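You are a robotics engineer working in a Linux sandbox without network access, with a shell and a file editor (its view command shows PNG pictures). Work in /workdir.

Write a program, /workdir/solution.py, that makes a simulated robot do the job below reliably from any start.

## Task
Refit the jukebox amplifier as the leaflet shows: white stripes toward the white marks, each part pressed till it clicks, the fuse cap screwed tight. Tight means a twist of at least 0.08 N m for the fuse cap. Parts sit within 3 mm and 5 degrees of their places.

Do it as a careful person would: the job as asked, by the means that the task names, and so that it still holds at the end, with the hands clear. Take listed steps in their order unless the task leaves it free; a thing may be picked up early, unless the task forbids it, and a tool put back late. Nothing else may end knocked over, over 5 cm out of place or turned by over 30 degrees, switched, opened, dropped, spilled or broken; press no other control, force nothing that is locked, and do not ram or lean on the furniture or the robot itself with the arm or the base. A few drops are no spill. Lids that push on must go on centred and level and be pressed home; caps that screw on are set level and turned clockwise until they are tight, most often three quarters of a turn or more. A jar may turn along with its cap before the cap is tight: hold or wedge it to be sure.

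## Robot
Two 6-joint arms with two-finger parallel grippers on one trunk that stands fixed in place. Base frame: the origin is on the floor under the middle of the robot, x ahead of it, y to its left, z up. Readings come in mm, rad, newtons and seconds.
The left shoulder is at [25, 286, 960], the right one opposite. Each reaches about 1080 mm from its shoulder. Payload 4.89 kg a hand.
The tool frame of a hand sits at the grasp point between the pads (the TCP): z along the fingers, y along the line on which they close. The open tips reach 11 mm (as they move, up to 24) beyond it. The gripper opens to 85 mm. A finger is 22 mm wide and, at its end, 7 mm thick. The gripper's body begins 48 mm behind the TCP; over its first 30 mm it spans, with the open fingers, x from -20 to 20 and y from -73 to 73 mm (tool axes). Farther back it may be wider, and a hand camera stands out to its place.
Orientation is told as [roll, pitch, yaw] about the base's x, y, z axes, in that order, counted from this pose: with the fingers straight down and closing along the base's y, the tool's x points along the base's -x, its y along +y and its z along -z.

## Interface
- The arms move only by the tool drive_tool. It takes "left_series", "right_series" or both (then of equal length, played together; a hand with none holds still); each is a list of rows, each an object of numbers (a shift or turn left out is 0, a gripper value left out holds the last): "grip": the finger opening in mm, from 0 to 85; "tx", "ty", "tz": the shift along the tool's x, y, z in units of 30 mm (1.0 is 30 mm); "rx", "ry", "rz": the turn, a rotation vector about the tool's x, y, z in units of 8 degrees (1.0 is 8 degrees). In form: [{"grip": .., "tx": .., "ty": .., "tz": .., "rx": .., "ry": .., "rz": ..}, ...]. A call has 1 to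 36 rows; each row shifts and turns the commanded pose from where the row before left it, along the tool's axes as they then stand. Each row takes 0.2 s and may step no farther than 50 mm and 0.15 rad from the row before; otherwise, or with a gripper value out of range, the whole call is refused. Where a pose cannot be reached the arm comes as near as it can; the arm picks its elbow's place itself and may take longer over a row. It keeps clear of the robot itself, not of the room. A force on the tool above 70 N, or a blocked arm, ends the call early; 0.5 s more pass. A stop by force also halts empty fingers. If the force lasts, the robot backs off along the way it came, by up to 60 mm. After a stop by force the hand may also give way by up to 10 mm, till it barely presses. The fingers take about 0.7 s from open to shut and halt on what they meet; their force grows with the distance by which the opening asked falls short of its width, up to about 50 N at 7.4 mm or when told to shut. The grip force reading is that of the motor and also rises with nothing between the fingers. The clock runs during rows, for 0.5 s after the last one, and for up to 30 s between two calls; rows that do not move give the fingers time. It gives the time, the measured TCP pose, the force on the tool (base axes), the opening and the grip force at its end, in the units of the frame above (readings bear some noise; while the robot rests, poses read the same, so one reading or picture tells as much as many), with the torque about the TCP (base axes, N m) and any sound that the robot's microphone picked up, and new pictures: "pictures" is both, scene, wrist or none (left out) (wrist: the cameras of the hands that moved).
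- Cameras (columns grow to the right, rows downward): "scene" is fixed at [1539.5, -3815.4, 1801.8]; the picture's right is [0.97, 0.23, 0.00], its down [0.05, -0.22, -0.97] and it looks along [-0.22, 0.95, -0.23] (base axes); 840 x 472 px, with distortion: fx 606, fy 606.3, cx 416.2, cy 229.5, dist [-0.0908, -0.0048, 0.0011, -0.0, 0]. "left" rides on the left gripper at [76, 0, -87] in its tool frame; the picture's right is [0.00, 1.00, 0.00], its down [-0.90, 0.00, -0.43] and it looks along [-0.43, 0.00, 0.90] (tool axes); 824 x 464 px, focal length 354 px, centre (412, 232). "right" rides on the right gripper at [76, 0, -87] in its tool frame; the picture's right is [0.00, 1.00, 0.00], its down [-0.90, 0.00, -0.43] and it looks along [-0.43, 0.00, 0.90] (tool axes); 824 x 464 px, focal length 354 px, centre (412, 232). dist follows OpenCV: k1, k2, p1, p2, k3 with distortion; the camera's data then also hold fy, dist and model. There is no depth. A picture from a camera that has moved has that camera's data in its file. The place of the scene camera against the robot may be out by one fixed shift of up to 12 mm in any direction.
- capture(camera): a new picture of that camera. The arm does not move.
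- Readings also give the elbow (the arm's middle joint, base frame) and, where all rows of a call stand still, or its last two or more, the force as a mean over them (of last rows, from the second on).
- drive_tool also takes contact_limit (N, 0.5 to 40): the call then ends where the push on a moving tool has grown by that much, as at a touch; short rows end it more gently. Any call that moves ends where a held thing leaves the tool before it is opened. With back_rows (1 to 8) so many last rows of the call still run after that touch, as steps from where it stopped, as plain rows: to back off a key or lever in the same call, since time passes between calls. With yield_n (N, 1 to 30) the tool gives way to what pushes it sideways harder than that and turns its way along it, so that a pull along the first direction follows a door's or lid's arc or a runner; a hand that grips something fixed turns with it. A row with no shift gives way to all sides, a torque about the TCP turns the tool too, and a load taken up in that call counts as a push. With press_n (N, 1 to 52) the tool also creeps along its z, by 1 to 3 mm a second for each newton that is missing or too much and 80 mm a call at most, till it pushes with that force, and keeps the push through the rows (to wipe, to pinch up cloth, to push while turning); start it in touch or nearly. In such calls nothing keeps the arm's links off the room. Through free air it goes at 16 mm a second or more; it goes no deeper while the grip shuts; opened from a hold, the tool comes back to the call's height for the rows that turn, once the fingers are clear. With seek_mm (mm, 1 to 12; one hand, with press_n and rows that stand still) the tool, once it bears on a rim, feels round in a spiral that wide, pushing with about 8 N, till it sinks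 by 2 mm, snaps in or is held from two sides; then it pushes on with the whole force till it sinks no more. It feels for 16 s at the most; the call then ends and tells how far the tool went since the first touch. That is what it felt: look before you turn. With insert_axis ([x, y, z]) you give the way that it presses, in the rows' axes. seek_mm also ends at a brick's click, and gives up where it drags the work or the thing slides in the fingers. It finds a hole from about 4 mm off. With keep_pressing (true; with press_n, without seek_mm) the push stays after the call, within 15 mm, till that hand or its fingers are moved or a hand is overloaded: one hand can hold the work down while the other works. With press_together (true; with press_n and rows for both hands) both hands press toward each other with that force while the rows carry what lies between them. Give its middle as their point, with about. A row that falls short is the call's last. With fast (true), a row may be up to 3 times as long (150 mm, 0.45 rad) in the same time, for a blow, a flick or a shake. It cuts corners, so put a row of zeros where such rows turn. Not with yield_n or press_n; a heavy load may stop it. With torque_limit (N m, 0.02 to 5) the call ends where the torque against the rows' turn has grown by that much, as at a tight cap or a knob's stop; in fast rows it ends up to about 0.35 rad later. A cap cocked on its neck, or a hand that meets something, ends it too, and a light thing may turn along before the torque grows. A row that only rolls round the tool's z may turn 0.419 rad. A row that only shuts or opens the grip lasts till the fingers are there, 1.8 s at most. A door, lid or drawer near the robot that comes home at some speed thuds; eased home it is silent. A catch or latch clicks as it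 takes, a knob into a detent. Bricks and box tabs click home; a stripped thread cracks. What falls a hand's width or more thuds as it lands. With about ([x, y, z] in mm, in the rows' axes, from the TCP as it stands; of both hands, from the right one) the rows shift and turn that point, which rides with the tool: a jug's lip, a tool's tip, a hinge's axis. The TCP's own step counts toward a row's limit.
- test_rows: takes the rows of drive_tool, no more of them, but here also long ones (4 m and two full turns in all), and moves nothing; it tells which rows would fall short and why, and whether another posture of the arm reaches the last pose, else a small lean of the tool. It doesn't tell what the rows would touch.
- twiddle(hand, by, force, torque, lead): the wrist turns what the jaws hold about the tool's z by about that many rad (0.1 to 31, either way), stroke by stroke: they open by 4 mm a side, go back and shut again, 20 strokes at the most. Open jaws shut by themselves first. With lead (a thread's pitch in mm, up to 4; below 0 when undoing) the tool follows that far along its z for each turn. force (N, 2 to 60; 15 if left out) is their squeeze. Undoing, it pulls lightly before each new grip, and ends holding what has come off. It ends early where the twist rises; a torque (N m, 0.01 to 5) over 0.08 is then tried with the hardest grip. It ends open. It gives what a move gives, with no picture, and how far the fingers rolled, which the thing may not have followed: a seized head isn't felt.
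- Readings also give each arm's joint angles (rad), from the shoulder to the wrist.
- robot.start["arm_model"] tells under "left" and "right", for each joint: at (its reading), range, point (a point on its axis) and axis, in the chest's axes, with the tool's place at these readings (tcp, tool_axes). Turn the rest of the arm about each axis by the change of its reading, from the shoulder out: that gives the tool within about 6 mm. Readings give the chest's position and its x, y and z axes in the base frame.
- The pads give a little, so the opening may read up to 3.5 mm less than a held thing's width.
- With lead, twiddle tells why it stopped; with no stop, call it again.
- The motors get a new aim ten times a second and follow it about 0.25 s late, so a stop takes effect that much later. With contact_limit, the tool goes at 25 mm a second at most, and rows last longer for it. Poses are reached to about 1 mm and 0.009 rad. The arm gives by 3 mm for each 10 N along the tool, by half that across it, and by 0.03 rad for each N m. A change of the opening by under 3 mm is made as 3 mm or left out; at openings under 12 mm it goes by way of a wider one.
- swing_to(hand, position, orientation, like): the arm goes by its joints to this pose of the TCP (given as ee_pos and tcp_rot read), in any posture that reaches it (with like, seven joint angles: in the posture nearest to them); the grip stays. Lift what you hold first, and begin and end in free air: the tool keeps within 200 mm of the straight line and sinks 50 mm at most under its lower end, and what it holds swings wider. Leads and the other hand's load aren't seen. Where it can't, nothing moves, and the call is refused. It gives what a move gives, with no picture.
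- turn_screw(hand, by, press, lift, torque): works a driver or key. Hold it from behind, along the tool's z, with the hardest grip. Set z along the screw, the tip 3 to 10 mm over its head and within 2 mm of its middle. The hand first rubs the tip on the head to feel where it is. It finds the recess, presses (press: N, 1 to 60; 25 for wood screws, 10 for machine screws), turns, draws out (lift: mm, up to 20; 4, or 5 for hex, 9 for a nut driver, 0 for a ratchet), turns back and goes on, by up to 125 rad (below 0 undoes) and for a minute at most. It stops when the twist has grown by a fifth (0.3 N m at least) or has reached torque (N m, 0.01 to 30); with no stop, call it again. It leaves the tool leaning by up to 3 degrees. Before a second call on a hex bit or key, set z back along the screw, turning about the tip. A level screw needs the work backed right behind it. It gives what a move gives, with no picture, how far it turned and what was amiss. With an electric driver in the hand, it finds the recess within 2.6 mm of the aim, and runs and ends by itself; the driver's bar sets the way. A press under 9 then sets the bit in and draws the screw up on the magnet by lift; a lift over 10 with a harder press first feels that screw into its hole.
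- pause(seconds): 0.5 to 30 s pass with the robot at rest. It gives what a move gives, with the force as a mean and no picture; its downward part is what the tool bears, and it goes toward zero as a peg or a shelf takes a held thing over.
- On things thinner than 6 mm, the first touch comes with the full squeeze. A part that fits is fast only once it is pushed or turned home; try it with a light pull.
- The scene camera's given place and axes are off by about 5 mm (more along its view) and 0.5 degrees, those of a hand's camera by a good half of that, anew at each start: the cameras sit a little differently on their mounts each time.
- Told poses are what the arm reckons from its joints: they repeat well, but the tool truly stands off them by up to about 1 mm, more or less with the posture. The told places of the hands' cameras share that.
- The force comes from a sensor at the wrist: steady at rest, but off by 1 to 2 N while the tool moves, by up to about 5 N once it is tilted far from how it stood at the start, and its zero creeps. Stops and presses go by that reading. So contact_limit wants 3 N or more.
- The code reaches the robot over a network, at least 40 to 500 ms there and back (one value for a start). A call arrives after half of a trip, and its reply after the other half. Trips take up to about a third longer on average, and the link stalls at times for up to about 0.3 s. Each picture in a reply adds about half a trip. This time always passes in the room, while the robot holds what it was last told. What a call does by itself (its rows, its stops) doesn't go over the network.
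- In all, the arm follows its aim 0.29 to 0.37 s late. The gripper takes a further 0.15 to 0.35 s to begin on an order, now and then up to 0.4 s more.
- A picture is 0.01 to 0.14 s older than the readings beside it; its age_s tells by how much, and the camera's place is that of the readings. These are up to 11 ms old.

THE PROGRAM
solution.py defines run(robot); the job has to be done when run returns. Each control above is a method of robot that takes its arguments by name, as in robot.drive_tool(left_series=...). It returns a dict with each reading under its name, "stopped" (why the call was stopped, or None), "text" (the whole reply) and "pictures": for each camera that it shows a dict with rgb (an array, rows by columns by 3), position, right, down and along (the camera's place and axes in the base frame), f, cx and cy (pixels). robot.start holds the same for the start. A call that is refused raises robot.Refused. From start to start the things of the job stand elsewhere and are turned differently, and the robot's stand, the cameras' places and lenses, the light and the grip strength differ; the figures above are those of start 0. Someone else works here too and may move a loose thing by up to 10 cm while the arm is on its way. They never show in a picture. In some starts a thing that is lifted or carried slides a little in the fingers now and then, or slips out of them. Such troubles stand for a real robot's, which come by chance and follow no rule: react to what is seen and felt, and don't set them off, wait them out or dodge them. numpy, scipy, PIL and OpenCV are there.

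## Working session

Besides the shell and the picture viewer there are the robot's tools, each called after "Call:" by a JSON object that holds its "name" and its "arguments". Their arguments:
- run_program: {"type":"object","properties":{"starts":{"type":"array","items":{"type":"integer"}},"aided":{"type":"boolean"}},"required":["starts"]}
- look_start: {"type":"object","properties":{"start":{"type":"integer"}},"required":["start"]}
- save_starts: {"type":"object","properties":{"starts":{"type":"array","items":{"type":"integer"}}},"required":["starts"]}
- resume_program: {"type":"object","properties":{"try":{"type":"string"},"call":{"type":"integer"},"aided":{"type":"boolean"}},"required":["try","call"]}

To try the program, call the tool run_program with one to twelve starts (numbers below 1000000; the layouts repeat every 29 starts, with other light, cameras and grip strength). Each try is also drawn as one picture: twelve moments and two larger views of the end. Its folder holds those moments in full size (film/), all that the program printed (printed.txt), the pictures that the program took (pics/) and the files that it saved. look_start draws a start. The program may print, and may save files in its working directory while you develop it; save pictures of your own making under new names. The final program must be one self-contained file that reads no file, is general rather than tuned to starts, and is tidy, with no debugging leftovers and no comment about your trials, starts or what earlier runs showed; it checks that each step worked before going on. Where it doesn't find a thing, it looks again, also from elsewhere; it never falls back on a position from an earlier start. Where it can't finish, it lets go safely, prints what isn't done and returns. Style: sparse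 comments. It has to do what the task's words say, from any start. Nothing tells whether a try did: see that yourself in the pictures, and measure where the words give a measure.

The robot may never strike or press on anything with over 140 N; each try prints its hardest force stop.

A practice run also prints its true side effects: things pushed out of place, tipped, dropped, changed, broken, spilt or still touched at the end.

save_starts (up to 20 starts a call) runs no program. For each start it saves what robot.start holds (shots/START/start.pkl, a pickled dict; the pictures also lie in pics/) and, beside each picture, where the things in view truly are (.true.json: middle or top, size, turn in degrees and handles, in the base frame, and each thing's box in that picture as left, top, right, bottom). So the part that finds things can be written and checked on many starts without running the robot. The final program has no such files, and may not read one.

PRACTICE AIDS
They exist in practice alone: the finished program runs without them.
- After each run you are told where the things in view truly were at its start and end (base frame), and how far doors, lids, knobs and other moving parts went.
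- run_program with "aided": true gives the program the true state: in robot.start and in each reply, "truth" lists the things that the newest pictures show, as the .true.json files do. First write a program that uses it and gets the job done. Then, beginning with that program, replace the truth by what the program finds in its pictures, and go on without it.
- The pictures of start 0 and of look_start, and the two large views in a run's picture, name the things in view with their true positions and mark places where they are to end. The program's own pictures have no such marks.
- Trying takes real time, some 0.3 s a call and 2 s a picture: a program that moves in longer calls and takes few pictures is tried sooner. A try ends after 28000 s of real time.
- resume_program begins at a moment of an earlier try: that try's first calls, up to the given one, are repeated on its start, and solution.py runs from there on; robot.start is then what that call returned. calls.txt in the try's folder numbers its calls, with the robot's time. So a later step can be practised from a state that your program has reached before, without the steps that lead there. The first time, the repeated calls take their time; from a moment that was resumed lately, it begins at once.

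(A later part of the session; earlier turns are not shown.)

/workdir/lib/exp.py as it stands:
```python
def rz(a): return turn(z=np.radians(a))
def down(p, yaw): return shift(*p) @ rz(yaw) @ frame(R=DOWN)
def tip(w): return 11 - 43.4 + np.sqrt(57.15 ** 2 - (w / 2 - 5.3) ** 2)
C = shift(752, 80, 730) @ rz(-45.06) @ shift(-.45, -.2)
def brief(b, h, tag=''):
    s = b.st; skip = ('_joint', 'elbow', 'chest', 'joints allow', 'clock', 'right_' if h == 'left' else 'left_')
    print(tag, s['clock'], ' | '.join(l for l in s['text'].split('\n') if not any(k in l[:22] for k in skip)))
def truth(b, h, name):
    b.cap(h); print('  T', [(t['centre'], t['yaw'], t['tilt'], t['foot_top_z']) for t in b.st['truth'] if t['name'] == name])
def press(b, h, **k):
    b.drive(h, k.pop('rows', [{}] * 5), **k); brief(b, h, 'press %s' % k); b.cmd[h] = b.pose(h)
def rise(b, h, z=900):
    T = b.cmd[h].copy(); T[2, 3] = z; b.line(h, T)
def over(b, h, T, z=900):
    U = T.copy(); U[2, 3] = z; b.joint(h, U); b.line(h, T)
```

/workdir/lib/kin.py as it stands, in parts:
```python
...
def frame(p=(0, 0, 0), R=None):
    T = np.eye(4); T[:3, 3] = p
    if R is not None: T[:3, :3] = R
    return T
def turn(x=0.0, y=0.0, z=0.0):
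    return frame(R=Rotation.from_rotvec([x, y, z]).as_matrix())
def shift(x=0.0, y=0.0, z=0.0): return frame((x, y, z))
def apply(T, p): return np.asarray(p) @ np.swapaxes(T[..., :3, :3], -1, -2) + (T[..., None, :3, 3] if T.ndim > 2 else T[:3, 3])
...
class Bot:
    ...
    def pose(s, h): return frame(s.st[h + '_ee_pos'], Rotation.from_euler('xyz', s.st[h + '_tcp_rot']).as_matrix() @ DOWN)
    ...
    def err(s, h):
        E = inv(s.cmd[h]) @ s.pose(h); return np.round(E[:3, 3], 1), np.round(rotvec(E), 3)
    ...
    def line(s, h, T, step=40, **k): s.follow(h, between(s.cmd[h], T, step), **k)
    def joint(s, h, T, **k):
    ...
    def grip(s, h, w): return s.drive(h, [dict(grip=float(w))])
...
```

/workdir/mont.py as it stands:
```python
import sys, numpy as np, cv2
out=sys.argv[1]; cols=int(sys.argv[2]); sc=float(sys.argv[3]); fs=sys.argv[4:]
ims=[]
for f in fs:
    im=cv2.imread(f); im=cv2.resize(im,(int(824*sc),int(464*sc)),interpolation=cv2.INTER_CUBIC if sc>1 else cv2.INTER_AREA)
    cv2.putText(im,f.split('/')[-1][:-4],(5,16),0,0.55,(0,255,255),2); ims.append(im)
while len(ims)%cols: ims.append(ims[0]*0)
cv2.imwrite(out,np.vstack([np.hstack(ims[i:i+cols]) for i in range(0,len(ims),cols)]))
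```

```bash
cd /workdir; r=$(ls -d runs/* | tail -1); sed 's/right_//g; s/the commanded pose is now the measured one//g' $r/printed.txt | cut -c1-620
```

```text
tw 119.2 ee_pos: [826.5, -3.2, 829.2] | tcp_rot: [0.004, 0.003, -1.796] | force: [0.2, -0.6, -0.3] | mean force: [0.37, -0.29, -0.09] | torque: [0.09, 0.04, 0.0] | width: 35.6 | grasp_force: 0.0 | fingers rolled: 12.008 | strokes: 5
None
  T [([827.0, -4.0, 810.0], 101.0, 0, [798.0, 823.0])]
tw 156.7 ee_pos: [826.6, -3.6, 828.2] | tcp_rot: [0.002, -0.011, -1.253] | force: [0.2, -0.1, -0.1] | mean force: [-0.03, -0.15, -0.32] | torque: [0.03, 0.02, -0.01] | width: 36.4 | grasp_force: 0.2 | fingers rolled: 5.812 | strokes: 4 | stopped: the twist at the wrist rose to the torque asked for
the twist at the wrist rose to the torque asked for
  T [([827.0, -4.0, 809.0], 72.0, 0, [796.0, 821.0])]
tw 169.8 ee_pos: [826.6, -3.6, 828.4] | tcp_rot: [0.0, -0.01, -1.288] | force: [-0.8, -0.8, -0.5] | mean force: [-0.85, -0.83, -0.48] | torque: [0.1, -0.1, 0.0] | width: 37.6 | grasp_force: 0.0 | fingers rolled: 0.0 | strokes: 2 | stopped: the twist at the wrist rose to the torque asked for
the twist at the wrist rose to the torque asked for
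  T [([827.0, -4.0, 809.0], 70.0, 0, [796.0, 821.0])]
 171.8 ee_pos: [826.6, -3.6, 828.4] | tcp_rot: [0.0, -0.01, -1.288] | force: [-0.8, -0.9, -0.3] | mean force: [-0.85, -0.83, -0.34] | torque: [0.11, -0.11, -0.01] | width: 24.8 | grasp_force: 50.4
[0.02, -0.04, 0.14] [0.0, -0.01, -1.32] [-0.3, -0.2, -1.1] None
[0.0, -0.07, 0.15] [0.0, -0.01, -1.354] [-0.6, -0.1, -0.5] None
[0.03, -0.07, 0.17] [0.0, -0.01, -1.389] [-0.6, -0.1, -0.2] None
[0.1, -0.07, 0.13] [0.002, -0.011, -1.424] [-0.3, -1.0, -0.3] None
[0.06, -0.06, 0.08] [0.002, -0.011, -1.459] [-0.4, -0.5, -0.2] None
[0.13, 0.02, 0.09] [0.003, -0.012, -1.496] [0.1, -0.9, 0.4] None
[0.09, -0.05, 0.08] [0.004, -0.011, -1.529] [0.1, -0.3, 0.4] None
[-0.05, -0.03, 0.28] [0.004, -0.011, -1.56] [-0.2, 0.5, -0.1] None
  T [([827.0, -4.0, 809.0], 66.0, 0, [796.0, 821.0])]
[-0.01, -0.05, 0.58] [0.002, -0.011, -1.621] [-0.2, 0.8, -0.4] None
[0.1, 0.15, 0.52] [0.0, -0.01, -1.689] [0.9, -0.7, -0.9] None
[0.06, 0.0, 0.51] [0.005, -0.007, -1.761] [0.2, -0.9, -0.3] None
[0.12, 0.12, 0.49] [0.005, -0.007, -1.832] [0.8, -0.4, -0.1] None
[-0.06, 0.01, 0.43] [0.003, -0.007, -1.902] [0.3, 0.1, 0.2] None
[0.05, 0.01, 0.36] [0.003, -0.009, -1.976] [0.2, -0.6, -0.6] None
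[0.1, 0.13, 0.31] [0.002, -0.009, -2.051] [1.0, -0.4, 0.4] None
[0.03, -0.02, 0.24] [0.009, -0.007, -2.121] [0.0, -0.7, 0.6] None
[0.03, -0.02, 0.18] [0.009, -0.009, -2.19] [0.1, -0.5, 0.2] None
[0.07, -0.06, 0.17] [0.011, -0.009, -2.26] [-0.4, -0.6, 0.4] None
[-0.04, 0.14, 0.03] [0.004, -0.005, -2.332] [0.8, 0.2, 0.2] None
[-0.02, 0.03, 0.29] [0.003, -0.003, -2.396] [0.0, 0.0, 0.3] None
  T [([827.0, -4.0, 809.0], 66.0, 0, [796.0, 821.0])]
```

```bash
cd /workdir
cat >> lib/exp.py <<'E'
def sync(b, h):
    e, r = b.err(h)
    if np.linalg.norm(e) > 1.5 or np.linalg.norm(r) > .012: print('sync', e, r); b.cmd[h] = b.pose(h)
def handover(b, name, c, hd, s_c, s_pick, r, s_recv, w_recv, roll=0, pics=True):
    a = np.array([np.cos(np.radians(hd)), np.sin(np.radians(hd)), 0])
    p = np.array(c) + a * (s_pick - s_c); zc = p[2]; p[2] = max(731.5, zc - 10) + tip(2 * r)
    b.grip('right', 2 * r + 14); over(b, 'right', down(p, hd)); b.grip('right', 0); brief(b, 'right', 'pick'); rise(b, 'right')
    P = frame((0, 0, p[2] - zc)) @ turn(y=-np.pi / 2) @ shift(z=-s_pick)
    H = shift(520, -20, 900) @ turn(x=np.radians(45)) @ down((0, 0, 0), 90)
    b.joint('right', H); P = b.pose('right') @ P
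    G = P @ shift(z=s_recv + tip(w_recv)) @ turn(x=np.pi) @ rz(roll)
    b.grip('left', w_recv + 14); b.joint('left', G @ shift(z=-70))
    if pics: truth(b, 'left', name); print(P[:3, 3] + P[:3, 2] * s_c); truth(b, 'right', name)
    b.line('left', G, step=20); brief(b, 'left', 'at'); print(b.err('left'), b.err('right'))
    b.grip('left', 0); brief(b, 'left', 'closed'); print(b.st['right_force'])
    if pics: truth(b, 'left', name)
    b.grip('right', 2 * r + 14); b.line('right', b.cmd['right'] @ shift(z=-70)); truth(b, 'right', name)
    b.joint('right', down((450, -400, 1000), 0))
E
cat lib/kin.py lib/exp.py > solution.py; cat >> solution.py <<'E'
def run(robot):
    b = Bot(robot); h = 'left'; name = 'output valve'
    b.joint('left', down((450, 300, 1000), 0))
    handover(b, name, (651, -48, 746), -107, 34, 30, 15, 52, 30, roll=90)
    T = down(apply(C, [-35, 0, 66 + 52 + tip(30) + 16]), 45); over(b, h, T, 940); truth(b, h, name)
    t = min((t for t in b.st['truth'] if t['name'] == name), key=lambda t: -t['centre'][2])
    d = (-45 - t['yaw'] + 180) % 360 - 180; print('turn', d)
    T = down(T[:3, 3], 45 + d + 40); b.joint(h, T); truth(b, h, name)
    for e in (40, 20, 12, 6, 0):
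        b.line(h, down(T[:3, 3], 45 + d + e))
        press(b, h, press_n=35, rows=[{}] * 12); print(e, [(t['centre'], t['yaw'], t['tilt']) for t in b.st['truth'] if t['name'] == name])
        if b.st.get('heard'): break
        b.line(h, shift(z=32) @ b.cmd[h]); sync(b, h)
    truth(b, h, name); b.grip(h, 44); rise(b, h, 930); truth(b, h, name)
E
```

```text
(no output)
```

Call:
{"name": "run_program", "arguments": {"starts": [0], "aided": true}}

```text
start 0: the program crashed; ended at 21 s after 8 calls; force stops 0; side effects: amp output is still touched; picture: runs/011_start0/film.png
truly, at the start (base frame, mm): amplifier chassis middle [752.0, 80.0, 787.0], turned -45.0 degrees; cartridge fuse middle [793.0, -194.0, 750.0], turned -45.0 degrees; small valve middle [834.0, -319.0, 740.0], turned 178.0 degrees; valve shield middle [416.0, 179.0, 744.0], turned -18.0 degrees; small valve middle [763.0, -262.0, 740.0], turned 83.0 degrees; valve shield middle [611.0, 220.0, 744.0], turned 115.0 degrees; small valve middle [930.0, -291.0, 740.0], turned -65.0 degrees; valve shield middle [578.0, -3.0, 744.0], turned -72.0 degrees; capacitor middle [896.0, -371.0, 747.0], turned 72.0 degrees; tall valve middle [682.0, -141.0, 750.0], turned 121.0 degrees; output valve middle [1004.0, -118.0, 746.0], turned -57.0 degrees; output valve middle [651.0, -48.0, 746.0], turned -17.0 degrees; fuse cap middle [453.0, 27.0, 742.0], turned 22.0 degrees; pilot bulb middle [739.0, -211.0, 735.0], turned -77.0 degrees; lamp cover middle [555.0, 79.0, 741.0], turned -46.0 degrees; volume knob middle [590.0, -101.0, 740.0], turned -2.0 degrees
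truly, at the end (base frame, mm): amplifier chassis middle [752.0, 80.0, 787.0], turned -45.0 degrees; cartridge fuse middle [793.0, -194.0, 750.0], turned -45.0 degrees; small valve middle [834.0, -319.0, 740.0], turned 178.0 degrees; valve shield middle [416.0, 179.0, 744.0], turned -18.0 degrees; small valve middle [763.0, -262.0, 740.0], turned 83.0 degrees; valve shield middle [611.0, 220.0, 744.0], turned 115.0 degrees; valve shield middle [578.0, -3.0, 744.0], turned -72.0 degrees; capacitor middle [896.0, -371.0, 747.0], turned 72.0 degrees; tall valve middle [682.0, -141.0, 750.0], turned 121.0 degrees; output valve middle [1004.0, -118.0, 746.0], turned -57.0 degrees; output valve middle [520.0, -8.0, 893.0], turned -180.0 degrees; fuse cap middle [453.0, 27.0, 742.0], turned 22.0 degrees; pilot bulb middle [739.0, -211.0, 735.0], turned -77.0 degrees; lamp cover middle [555.0, 79.0, 741.0], turned -46.0 degrees; volume knob middle [590.0, -101.0, 740.0], turned -2.0 degrees; valve block middle [875.0, -190.0, 739.0], turned -45.0 degrees
pick 10.7 right_ee_pos: [652.3, -44.2, 759.3] | right_tcp_rot: [-0.004, -0.002, -1.87] | right_force: [-0.4, 0.3, 0.2] | right_mean force: [-0.62, -0.27, 0.43] | right_torque: [-0.03, -0.11, 0.01] | right_width: 29.6 | right_grasp_force: 49.6
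Traceback (most recent call last):
  File "solution.py", line 136, in run
    handover(b, name, (651, -48, 746), -107, 34, 30, 15, 52, 30, roll=90)
    ~~~~~~~~^^^^^^^^^^^^^^^^^^^^^^^^^^^^^^^^^^^^^^^^^^^^^^^^^^^^^^^^^^^^^
  File "solution.py", line 126, in handover
    b.grip('left', w_recv + 14); b.joint('left', G @ shift(z=-70))
                                 ~~~~~~~^^^^^^^^^^^^^^^^^^^^^^^^^^
  File "solution.py", line 89, in joint
    assert np.isfinite(q0).all() and np.isfinite(q1).all(), (q0, q1)
           ^^^^^^^^^^^^^^^^^^^^^^^^^^^^^^^^^^^^^^^^^^^^^^^
AssertionError: (array([-0.03610582, -0.19571278,  2.11778717,  1.92207439,  1.57079633,
       -0.03610582]), array([nan, nan, nan, nan, nan, nan]))
```

```bash
cd /workdir; cat > show.sh <<'E'
r=$(ls -d runs/* | tail -1); sed 's/right_//g; s/left_//g; s/the commanded pose is now the measured one//g; s/\.0\b//g' $r/printed.txt | cut -c1-${1:-520}
E
bash show.sh;  r=$(ls -d runs/* | tail -1); python3 mont.py view/m.png 3 0.75 $(ls $r/pics/*.png | tail -n +4)
```

```text
pick 10.7 ee_pos: [652.3, -44.2, 759.3] | tcp_rot: [-0.004, -0.002, -1.87] | force: [-0.4, 0.3, 0.2] | mean force: [-0.62, -0.27, 0.43] | torque: [-0.03, -0.11, 0.01] | width: 29.6 | grasp_force: 49.6
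Traceback (most recent call last):
  File "solution.py", line 136, in run
    handover(b, name, (651, -48, 746), -107, 34, 30, 15, 52, 30, roll=90)
    ~~~~~~~~^^^^^^^^^^^^^^^^^^^^^^^^^^^^^^^^^^^^^^^^^^^^^^^^^^^^^^^^^^^^^
  File "solution.py", line 126, in handover
    b.grip('left', w_recv + 14); b.joint('left', G @ shift(z=-70))
                                 ~~~~~~~^^^^^^^^^^^^^^^^^^^^^^^^^^
  File "solution.py", line 89, in joint
    assert np.isfinite(q0).all() and np.isfinite(q1).all(), (q0, q1)
           ^^^^^^^^^^^^^^^^^^^^^^^^^^^^^^^^^^^^^^^^^^^^^^^
AssertionError: (array([-0.03610582, -0.19571278,  2.11778717,  1.92207439,  1.57079633,
       -0.03610582]), array([nan, nan, nan, nan, nan, nan]))Traceback (most recent call last):
  File "/workdir/mont.py", line 8, in <module>
    cv2.imwrite(out,np.vstack([np.hstack(ims[i:i+cols]) for i in range(0,len(ims),cols)]))
                    ~~~~~~~~~^^^^^^^^^^^^^^^^^^^^^^^^^^^^^^^^^^^^^^^^^^^^^^^^^^^^^^^^^^^^
    return _nx.concatenate(arrs, 0, dtype=dtype, casting=casting)
           ~~~~~~~~~~~~~~~^^^^^^^^^^^^^^^^^^^^^^^^^^^^^^^^^^^^^^^
ValueError: need at least one array to concatenate
```

View /workdir/view/m.png

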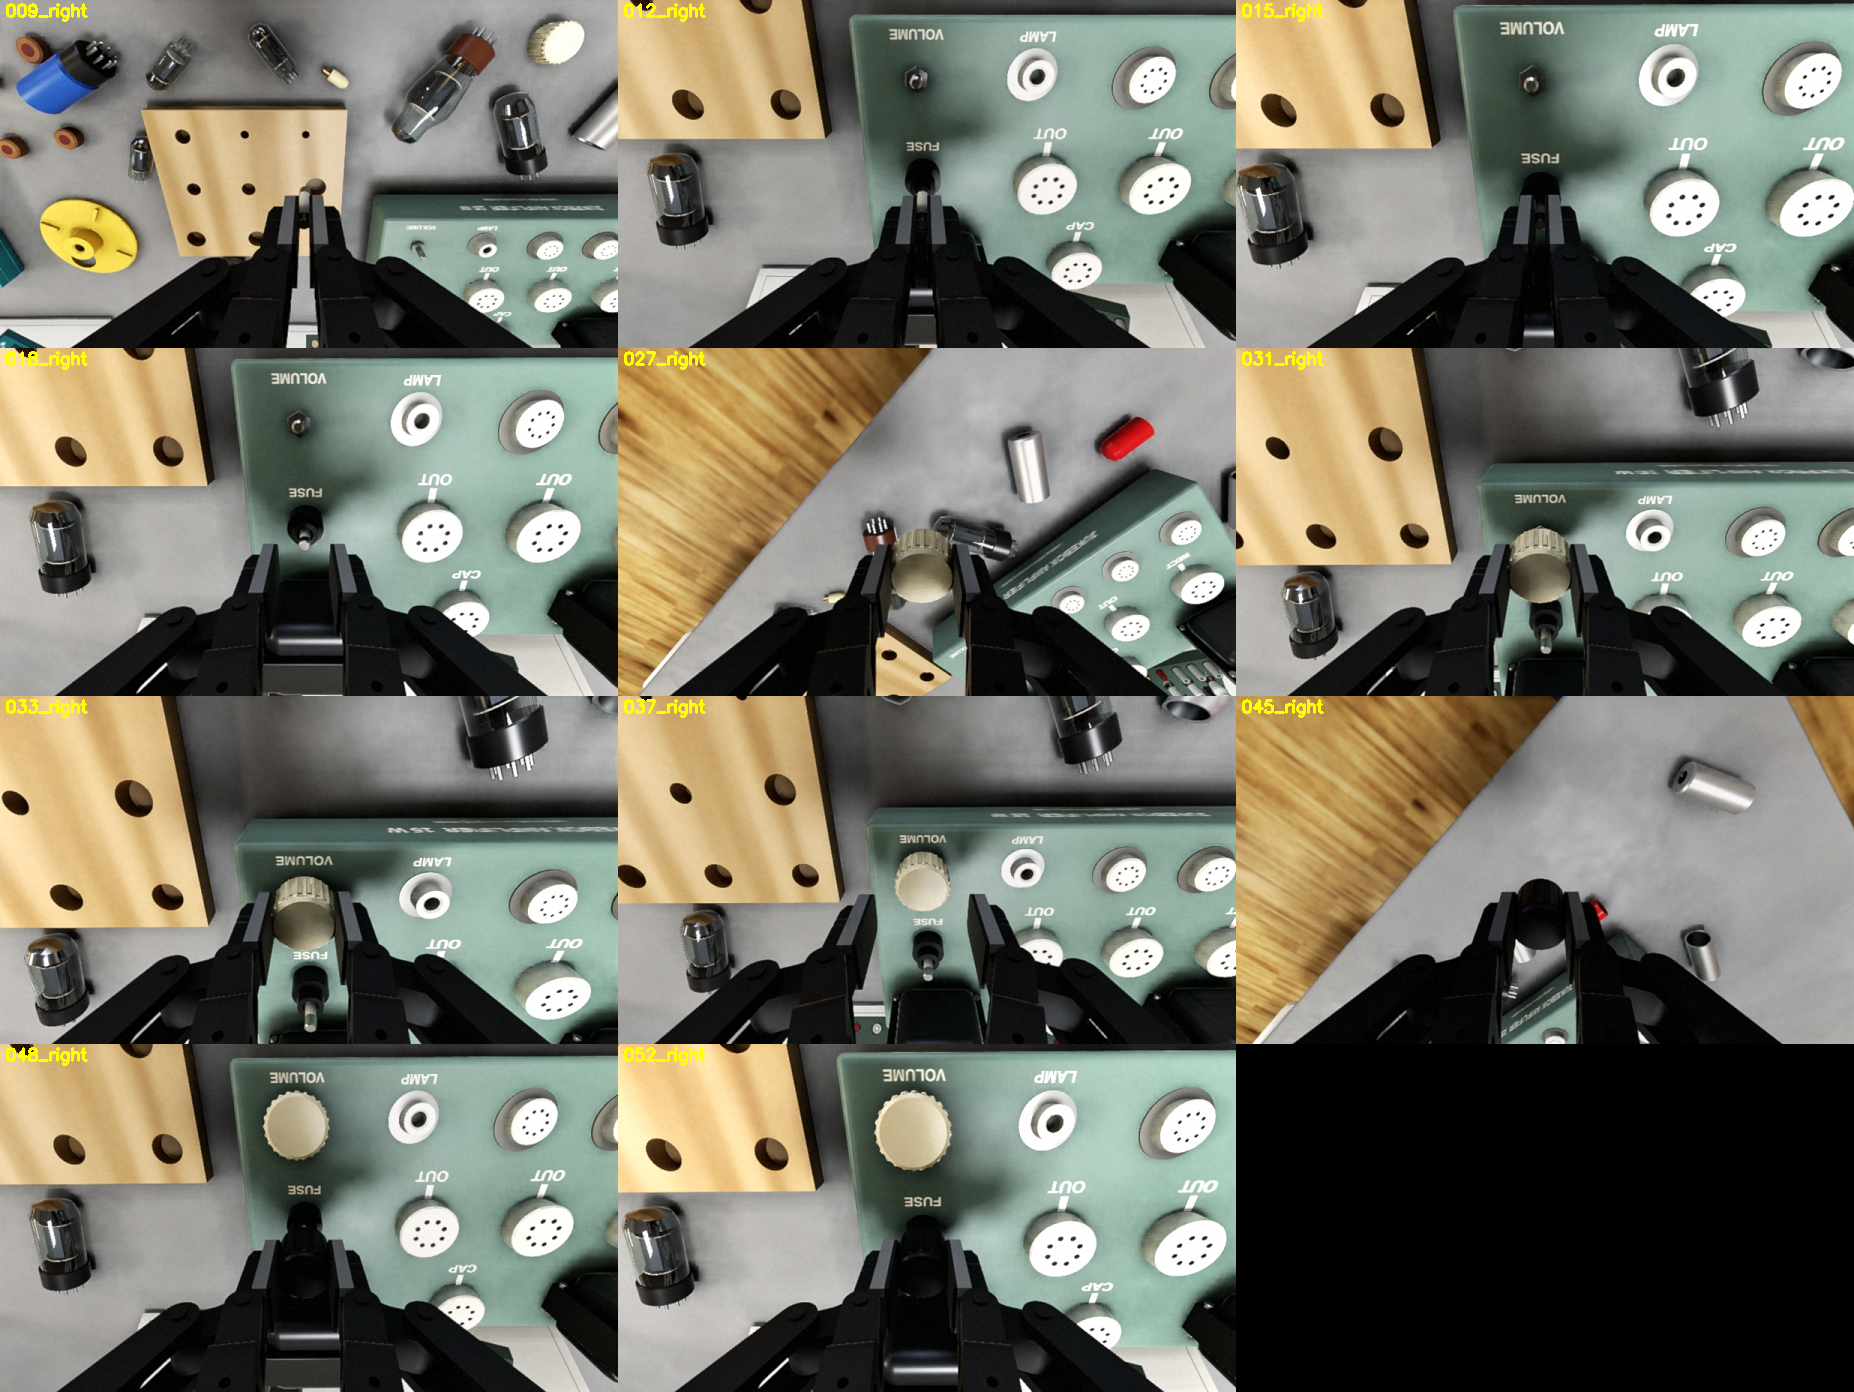

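```bash
cd /workdir; ls; cat lib/kin.py; cat lib/exp.py
```

```text
cal0.pkl
dv.py
lay.py
lib
mont.py
pics
runs
sheet.py
shots
show.sh
solution.py
start0
t1.py
t2.py
t3.py
view
import numpy as np, cv2
from scipy.spatial.transform import Rotation
DOWN = np.diag([-1.0, 1.0, -1.0])
UP = np.array([0.0, 0.0, 1.0])
def unit(v):
    v = np.asarray(v, float)
    return v / np.maximum(np.linalg.norm(v, axis=-1, keepdims=True), 1e-12)
def frame(p=(0, 0, 0), R=None):
    T = np.eye(4); T[:3, 3] = p
    if R is not None: T[:3, :3] = R
    return T
def turn(x=0.0, y=0.0, z=0.0):
    return frame(R=Rotation.from_rotvec([x, y, z]).as_matrix())
def shift(x=0.0, y=0.0, z=0.0): return frame((x, y, z))
def apply(T, p): return np.asarray(p) @ np.swapaxes(T[..., :3, :3], -1, -2) + (T[..., None, :3, 3] if T.ndim > 2 else T[:3, 3])
inv = np.linalg.inv
def rotvec(T): return Rotation.from_matrix(T[..., :3, :3]).as_rotvec()
EYE = frame((76, 0, -87), np.array([[0.0, 1.0, 0.0], [-0.9026, 0.0, -0.4305], [-0.4305, 0.0, 0.9026]]).T)
UPPER, FORE, SIDE, WRIST, REACH = 425.0, 392.0, 134.0, 100.0, 242.0
LOW = np.array([-2.9, -1.2, 0.2, -1.05, 0.35, -2.98]); HIGH = np.array([2.9, 1.85, 2.7, 4.6, 2.79, 2.98])
class Chain:
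    def __init__(self, side, base):
        self.s, self.base = side, np.array(base, float)
    def links(self, q):
        q = np.asarray(q, float); s = self.s
        a = [q[..., i, None] for i in range(6)]
        d = np.cos(a[0]) * [1, 0, 0] - s * np.sin(a[0]) * [0, 1, 0]
        n = np.cross(UP, d)
        ray = lambda t: np.sin(t) * d + np.cos(t) * UP
        elbow = self.base + UPPER * ray(a[1])
        wrist = elbow + FORE * ray(a[1] + a[2])
        pitch = a[1] + a[2] - a[3] + np.pi / 2
        w = ray(pitch)
        z = np.sin(a[4]) * ray(pitch + np.pi / 2) - s * np.cos(a[4]) * n
        x = -np.cos(a[5]) * w + s * np.sin(a[5]) * np.cross(z, w)
        T = np.zeros(q.shape[:-1] + (4, 4)); T[..., 3, 3] = 1
        T[..., :3, 0], T[..., :3, 1], T[..., :3, 2] = x, np.cross(z, x), z
        T[..., :3, 3] = wrist - s * SIDE * n + WRIST * w + REACH * z
        return T, elbow, wrist, -s * n, w
    def fk(self, q): return self.links(q)[0]
    def ik(self, T):
        s = self.s; x, z = T[..., :3, 0], T[..., :3, 2]
        W = T[..., :3, 3] - REACH * z - self.base
        with np.errstate(invalid='ignore', divide='ignore'):
            head = np.arctan2(W[..., 1], W[..., 0]) + s * np.arcsin(SIDE / np.hypot(W[..., 0], W[..., 1]))
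            d = np.stack([np.cos(head), np.sin(head), 0 * head], -1); n = np.cross(UP, d)
            a5 = np.arccos(-s * (z * n).sum(-1))
            pitch = np.arctan2(-z[..., 2], (z * d).sum(-1)); pitch = np.where(pitch < -np.pi / 2, pitch + 2 * np.pi, pitch)
            w = np.sin(pitch)[..., None] * d + np.cos(pitch)[..., None] * UP
            a6 = np.arctan2(s * (x * np.cross(z, w)).sum(-1), -(x * w).sum(-1))
            out, up = (W * d).sum(-1) - WRIST * np.sin(pitch), W[..., 2] - WRIST * np.cos(pitch)
            a3 = np.arccos((out ** 2 + up ** 2 - UPPER ** 2 - FORE ** 2) / (2 * UPPER * FORE))
            a2 = np.arctan2(out, up) - np.arctan2(FORE * np.sin(a3), UPPER + FORE * np.cos(a3))
            q = np.stack([-s * head, a2, a3, a2 + a3 - pitch + np.pi / 2, a5, a6], -1)
            return np.where(((q > LOW) & (q < HIGH)).all(-1, keepdims=True), q, np.nan)
def between(A, B, step=40.0, angle=0.14):
    rv = rotvec(inv(A) @ B)
    n = int(max(1, np.ceil(np.linalg.norm(B[:3, 3] - A[:3, 3]) / step), np.ceil(np.linalg.norm(rv) / angle)))
    return np.array([frame(A[:3, 3] + (B[:3, 3] - A[:3, 3]) * t, (A @ turn(*rv * t))[:3, :3]) for t in np.arange(1, n + 1) / n])
def rows_along(A, path):
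    rows = []
    for B in path:
        D = inv(A) @ B; A = B
        rows.append(dict(zip(('tx', 'ty', 'tz', 'rx', 'ry', 'rz'), map(float, [*D[:3, 3] / 30, *rotvec(D) / np.radians(8)]))))
    return rows
def look(target, direction, dist, heading):
    a = unit(direction); right = np.array([-np.sin(heading), np.cos(heading), 0]); right = unit(right - a * (right @ a))
    return frame(np.array(target) - a * dist, np.column_stack([right, np.cross(a, right), a])) @ inv(EYE)
class Bot:
    def __init__(s, robot):
        s.r = robot; s.st = robot.start
        s.chain = {'left': Chain(1, (60, 420, 960)), 'right': Chain(-1, (60, -420, 960))}
        s.cmd = {h: s.pose(h) for h in s.chain}
    def pose(s, h): return frame(s.st[h + '_ee_pos'], Rotation.from_euler('xyz', s.st[h + '_tcp_rot']).as_matrix() @ DOWN)
    def q(s, h): return np.delete(s.st[h + '_joint angles'], 2)
    def drive(s, h, rows, **k):
        for i in range(0, len(rows), 36):
            s.st = s.r.drive_tool(**{h + '_series': rows[i:i + 36]}, **k)
            if s.st['stopped']: print('stopped', s.st['stopped']); s.cmd[h] = s.pose(h); break
        return s.st
    def err(s, h):
        E = inv(s.cmd[h]) @ s.pose(h); return np.round(E[:3, 3], 1), np.round(rotvec(E), 3)
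    def follow(s, h, path, **k):
        rows = rows_along(s.cmd[h], path); s.cmd[h] = path[-1]
        s.drive(h, rows, **k)
    def line(s, h, T, step=40, **k): s.follow(h, between(s.cmd[h], T, step), **k)
    def joint(s, h, T, **k):
        c = s.chain[h]; q0, q1 = c.ik(s.cmd[h]), c.ik(T)
        assert np.isfinite(q0).all() and np.isfinite(q1).all(), (q0, q1)
        n = 1
        while True:
            path = c.fk(q0 + (q1 - q0) * (np.arange(n + 1) / n)[:, None])
            D = inv(path[:-1]) @ path[1:]
            if np.linalg.norm(D[:, :3, 3], axis=1).max() < 45 and np.linalg.norm(rotvec(D), axis=1).max() < 0.145: break
            n += 1
        s.follow(h, path[1:], **k)
    def grip(s, h, w): return s.drive(h, [dict(grip=float(w))])
    def cap(s, h, log=None):
        r = s.r.capture(camera=h); s.st = {**s.st, **r}; s.last = r; return r['pictures'][h]
def rz(a): return turn(z=np.radians(a))
def down(p, yaw): return shift(*p) @ rz(yaw) @ frame(R=DOWN)
def tip(w): return 11 - 43.4 + np.sqrt(57.15 ** 2 - (w / 2 - 5.3) ** 2)
C = shift(752, 80, 730) @ rz(-45.06) @ shift(-.45, -.2)
def brief(b, h, tag=''):
    s = b.st; skip = ('_joint', 'elbow', 'chest', 'joints allow', 'clock', 'right_' if h == 'left' else 'left_')
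    print(tag, s['clock'], ' | '.join(l for l in s['text'].split('\n') if not any(k in l[:22] for k in skip)))
def truth(b, h, name):
    b.cap(h); print('  T', [(t['centre'], t['yaw'], t['tilt'], t['foot_top_z']) for t in b.st['truth'] if t['name'] == name])
def press(b, h, **k):
    b.drive(h, k.pop('rows', [{}] * 5), **k); brief(b, h, 'press %s' % k); b.cmd[h] = b.pose(h)
def rise(b, h, z=900):
    T = b.cmd[h].copy(); T[2, 3] = z; b.line(h, T)
def over(b, h, T, z=900):
    U = T.copy(); U[2, 3] = z; b.joint(h, U); b.line(h, T)
def sync(b, h):
    e, r = b.err(h)
    if np.linalg.norm(e) > 1.5 or np.linalg.norm(r) > .012: print('sync', e, r); b.cmd[h] = b.pose(h)
def handover(b, name, c, hd, s_c, s_pick, r, s_recv, w_recv, roll=0, pics=True):
    a = np.array([np.cos(np.radians(hd)), np.sin(np.radians(hd)), 0])
    p = np.array(c) + a * (s_pick - s_c); zc = p[2]; p[2] = max(731.5, zc - 10) + tip(2 * r)
    b.grip('right', 2 * r + 14); over(b, 'right', down(p, hd)); b.grip('right', 0); brief(b, 'right', 'pick'); rise(b, 'right')
    P = frame((0, 0, p[2] - zc)) @ turn(y=-np.pi / 2) @ shift(z=-s_pick)
    H = shift(520, -20, 900) @ turn(x=np.radians(45)) @ down((0, 0, 0), 90)
    b.joint('right', H); P = b.pose('right') @ P
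    G = P @ shift(z=s_recv + tip(w_recv)) @ turn(x=np.pi) @ rz(roll)
    b.grip('left', w_recv + 14); b.joint('left', G @ shift(z=-70))
    if pics: truth(b, 'left', name); print(P[:3, 3] + P[:3, 2] * s_c); truth(b, 'right', name)
    b.line('left', G, step=20); brief(b, 'left', 'at'); print(b.err('left'), b.err('right'))
    b.grip('left', 0); brief(b, 'left', 'closed'); print(b.st['right_force'])
    if pics: truth(b, 'left', name)
    b.grip('right', 2 * r + 14); b.line('right', b.cmd['right'] @ shift(z=-70)); truth(b, 'right', name)
    b.joint('right', down((450, -400, 1000), 0))
```

```bash
cd /workdir; sed -n '/^def run/,$p' solution.py; cat runs/011_start0/calls.txt; cat show.sh; cat dv.py
```

```text
def run(robot):
    b = Bot(robot); h = 'left'; name = 'output valve'
    b.joint('left', down((450, 300, 1000), 0))
    handover(b, name, (651, -48, 746), -107, 34, 30, 15, 52, 30, roll=90)
    T = down(apply(C, [-35, 0, 66 + 52 + tip(30) + 16]), 45); over(b, h, T, 940); truth(b, h, name)
    t = min((t for t in b.st['truth'] if t['name'] == name), key=lambda t: -t['centre'][2])
    d = (-45 - t['yaw'] + 180) % 360 - 180; print('turn', d)
    T = down(T[:3, 3], 45 + d + 40); b.joint(h, T); truth(b, h, name)
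    for e in (40, 20, 12, 6, 0):
        b.line(h, down(T[:3, 3], 45 + d + e))
        press(b, h, press_n=35, rows=[{}] * 12); print(e, [(t['centre'], t['yaw'], t['tilt']) for t in b.st['truth'] if t['name'] == name])
        if b.st.get('heard'): break
        b.line(h, shift(z=32) @ b.cmd[h]); sync(b, h)
    truth(b, h, name); b.grip(h, 44); rise(b, h, 930); truth(b, h, name)
1 1.9 s drive_tool
2 3.6 s drive_tool
3 7.2 s drive_tool
4 8.9 s drive_tool
5 10.7 s drive_tool
6 12.4 s drive_tool
7 18.7 s drive_tool
8 20.5 s drive_tool
r=$(ls -d runs/* | tail -1); sed 's/right_//g; s/left_//g; s/the commanded pose is now the measured one//g; s/\.0\b//g' $r/printed.txt | cut -c1-${1:-520}
import sys; sys.path.insert(0,'lib')
from kin import *
import pickle, json, glob
from scipy.optimize import least_squares
def camT(p):
    R=np.column_stack([p['right'],p['down'],p['along']]); u,_,v=np.linalg.svd(R); return frame(p['position'],u@v)
def proj(T,P,f=353.5,k=0):
    c=apply(inv(T),P); xy=c[...,:2]/c[...,2:]; xy=xy*(1+k*(xy**2).sum(-1,keepdims=True)); return xy*f+[411.5,231.5]
def samp(im,uv): return cv2.remap(im,uv[...,0].astype(np.float32),uv[...,1].astype(np.float32),cv2.INTER_LINEAR)
def tool(st,h): return frame(st[h+'_ee_pos'],Rotation.from_euler('xyz',st[h+'_tcp_rot']).as_matrix()@DOWN)
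def mt(m): return frame(m[:3])@turn(*m[3:6])
def load(f):
    p=json.load(open(f[:-4]+'.json')); p['rgb']=cv2.imread(f)[...,::-1].copy(); return p
```

View /workdir/start0/pics/000_left.png

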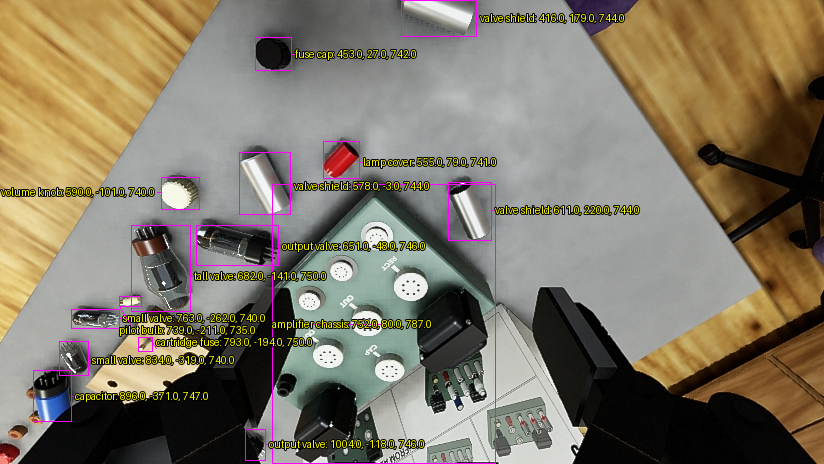

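```bash
cd /workdir; ls runs runs/011_start0 view pics | head -80; cat shots/0/pics/000_left.true.json | head -c 2500; cat lay.py
```

```text
pics:

runs:
002_start1
004_start0
005_start0
006_start0
007_start0
008_start0
009_start0
010_start0
011_start0

runs/011_start0:
calls.txt
film
film.png
pics
printed.txt
solution.py

view:
lay.png
left0.png
left1.png
m.png
m2.png
m3.png
right0.png
right1.png
scene0.png
scene1.png
{"time_s": 0.0, "things": [{"name": "amplifier chassis", "centre": [752.0, 80.0, 787.0], "size": [300.0, 190.0, 114.0], "yaw": -45.0, "tilt": 0, "foot_top_z": [730.0, 844.0], "box": [272, 184, 495, 463]}, {"name": "cartridge fuse", "centre": [793.0, -194.0, 750.0], "size": [6.0, 6.0, 32.0], "yaw": -45.0, "tilt": 0, "foot_top_z": [734.0, 766.0], "box": [138, 337, 152, 351]}, {"name": "small valve", "centre": [834.0, -319.0, 740.0], "size": [21.0, 21.0, 52.0], "yaw": 178.0, "tilt": 90, "foot_top_z": [730.0, 751.0], "box": [59, 341, 88, 375]}, {"name": "valve shield", "centre": [416.0, 179.0, 744.0], "size": [28.0, 27.0, 60.0], "yaw": -18.0, "tilt": 90, "foot_top_z": [730.0, 757.0], "box": [401, 0, 476, 36]}, {"name": "small valve", "centre": [763.0, -262.0, 740.0], "size": [21.0, 21.0, 52.0], "yaw": 83.0, "tilt": 90, "foot_top_z": [730.0, 751.0], "box": [71, 309, 119, 328]}, {"name": "valve shield", "centre": [611.0, 220.0, 744.0], "size": [28.0, 27.0, 60.0], "yaw": 115.0, "tilt": 90, "foot_top_z": [730.0, 757.0], "box": [448, 182, 491, 240]}, {"name": "small valve", "centre": [930.0, -291.0, 740.0], "size": [21.0, 21.0, 52.0], "yaw": -65.0, "tilt": 90, "foot_top_z": [728.0, 752.0]}, {"name": "valve shield", "centre": [578.0, -3.0, 744.0], "size": [28.0, 27.0, 60.0], "yaw": -72.0, "tilt": 90, "foot_top_z": [730.0, 757.0], "box": [239, 152, 290, 214]}, {"name":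 "capacitor", "centre": [896.0, -371.0, 747.0], "size": [34.0, 34.0, 78.0], "yaw": 72.0, "tilt": 90, "foot_top_z": [730.0, 764.0], "box": [33, 370, 71, 421]}, {"name": "tall valve", "centre": [682.0, -141.0, 750.0], "size": [42.0, 42.0, 106.0], "yaw": 121.0, "tilt": 85, "foot_top_z": [720.0, 780.0], "box": [131, 225, 190, 311]}, {"name": "output valve", "centre": [1004.0, -118.0, 746.0], "size": [33.0, 32.0, 88.0], "yaw": -57.0, "tilt": 91, "foot_top_z": [729.0, 763.0], "box": [245, 429, 265, 460]}, {"name": "output valve", "centre": [651.0, -48.0, 746.0], "size": [33.0, 32.0, 88.0], "yaw": -17.0, "tilt": 91, "foot_top_z": [729.0, 763.0], "box": [196, 225, 278, 265]}, {"name": "fuse cap", "centre": [453.0, 27.0, 742.0], "size": [25.0, 25.0, 25.0], "yaw": 22.0, "tilt": 0, "foot_top_z": [730.0, 755.0], "box": [255, 37, 291, 70]}, {"name": "pilot bulb", "centre": [739.0, -211.0, 735.0], "size": [10.0, 10.0, 26.0], "yaw": -77.0, "tilt": 90, "foot_top_z": [730.0, 740.0], "box": [119, 296, 141, 306]}, {"name": "lamp cover", "centre": [555.0, 79.0, 741.0], "size": [22.0, 22.0, 37.0], "yaw": -46.0, "tilt": 90, import pickle, numpy as np, cv2, json
from PIL import Image
tiles=[]
for s in range(29):
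    T={}
    for cam in ['scene','left','right']:
        for x in json.load(open(f'shots/{s}/pics/000_{cam}.true.json'))['things']:
            T[(x['name'],tuple(x['centre']))]=x
    im=np.full((400,480,3),255,np.uint8)
    def P(x,y): return (int(240-(y+150)*0.36),int(400-(x-100)*0.36))
    for x in T.values():
        c=x['centre'];a=np.radians(x['yaw'])
        if 'chassis' in x['name']:
            R=np.array([[np.cos(a),-np.sin(a)],[np.sin(a),np.cos(a)]])
            pts=[P(*(np.array(c[:2])+R@np.array(q))) for q in [(-150,-95),(150,-95),(150,95),(-150,95)]]
            cv2.polylines(im,[np.array(pts)],True,(0,120,0),1)
            cv2.line(im,pts[2],pts[3],(0,0,0),3)
        else:
            col={'small valve':(0,0,0),'valve shield':(150,150,150),'capacitor':(0,0,255),'tall valve':(120,50,0),'output valve':(200,0,200),'lamp cover':(255,0,0),'pilot bulb':(255,160,0)}.get(x['name'],(0,180,180))
            if x['tilt']>45:
                d=np.array([np.sin(a),-np.cos(a)])*x['size'][2]/2
                cv2.line(im,P(*(c[:2]-d)),P(*(c[:2]+d)),col,max(1,int(x['size'][0]*.3)))
            else: cv2.circle(im,P(*c[:2]),max(2,int(x['size'][0]*.18)),col,-1)
    cv2.putText(im,str(s),(5,25),0,0.8,(0,0,0),2); cv2.rectangle(im,(0,0),(479,399),(0,0,0))
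    tiles.append(im)
    print(s,len(T),sorted(set((x['name'][:8],int(x['tilt'])) for x in T.values())))
tiles.append(tiles[0]*0)
Image.fromarray(np.vstack([np.hstack(tiles[i*5:i*5+5]) for i in range(6)])).resize((2000,2000)).save('view/lay.png')
```

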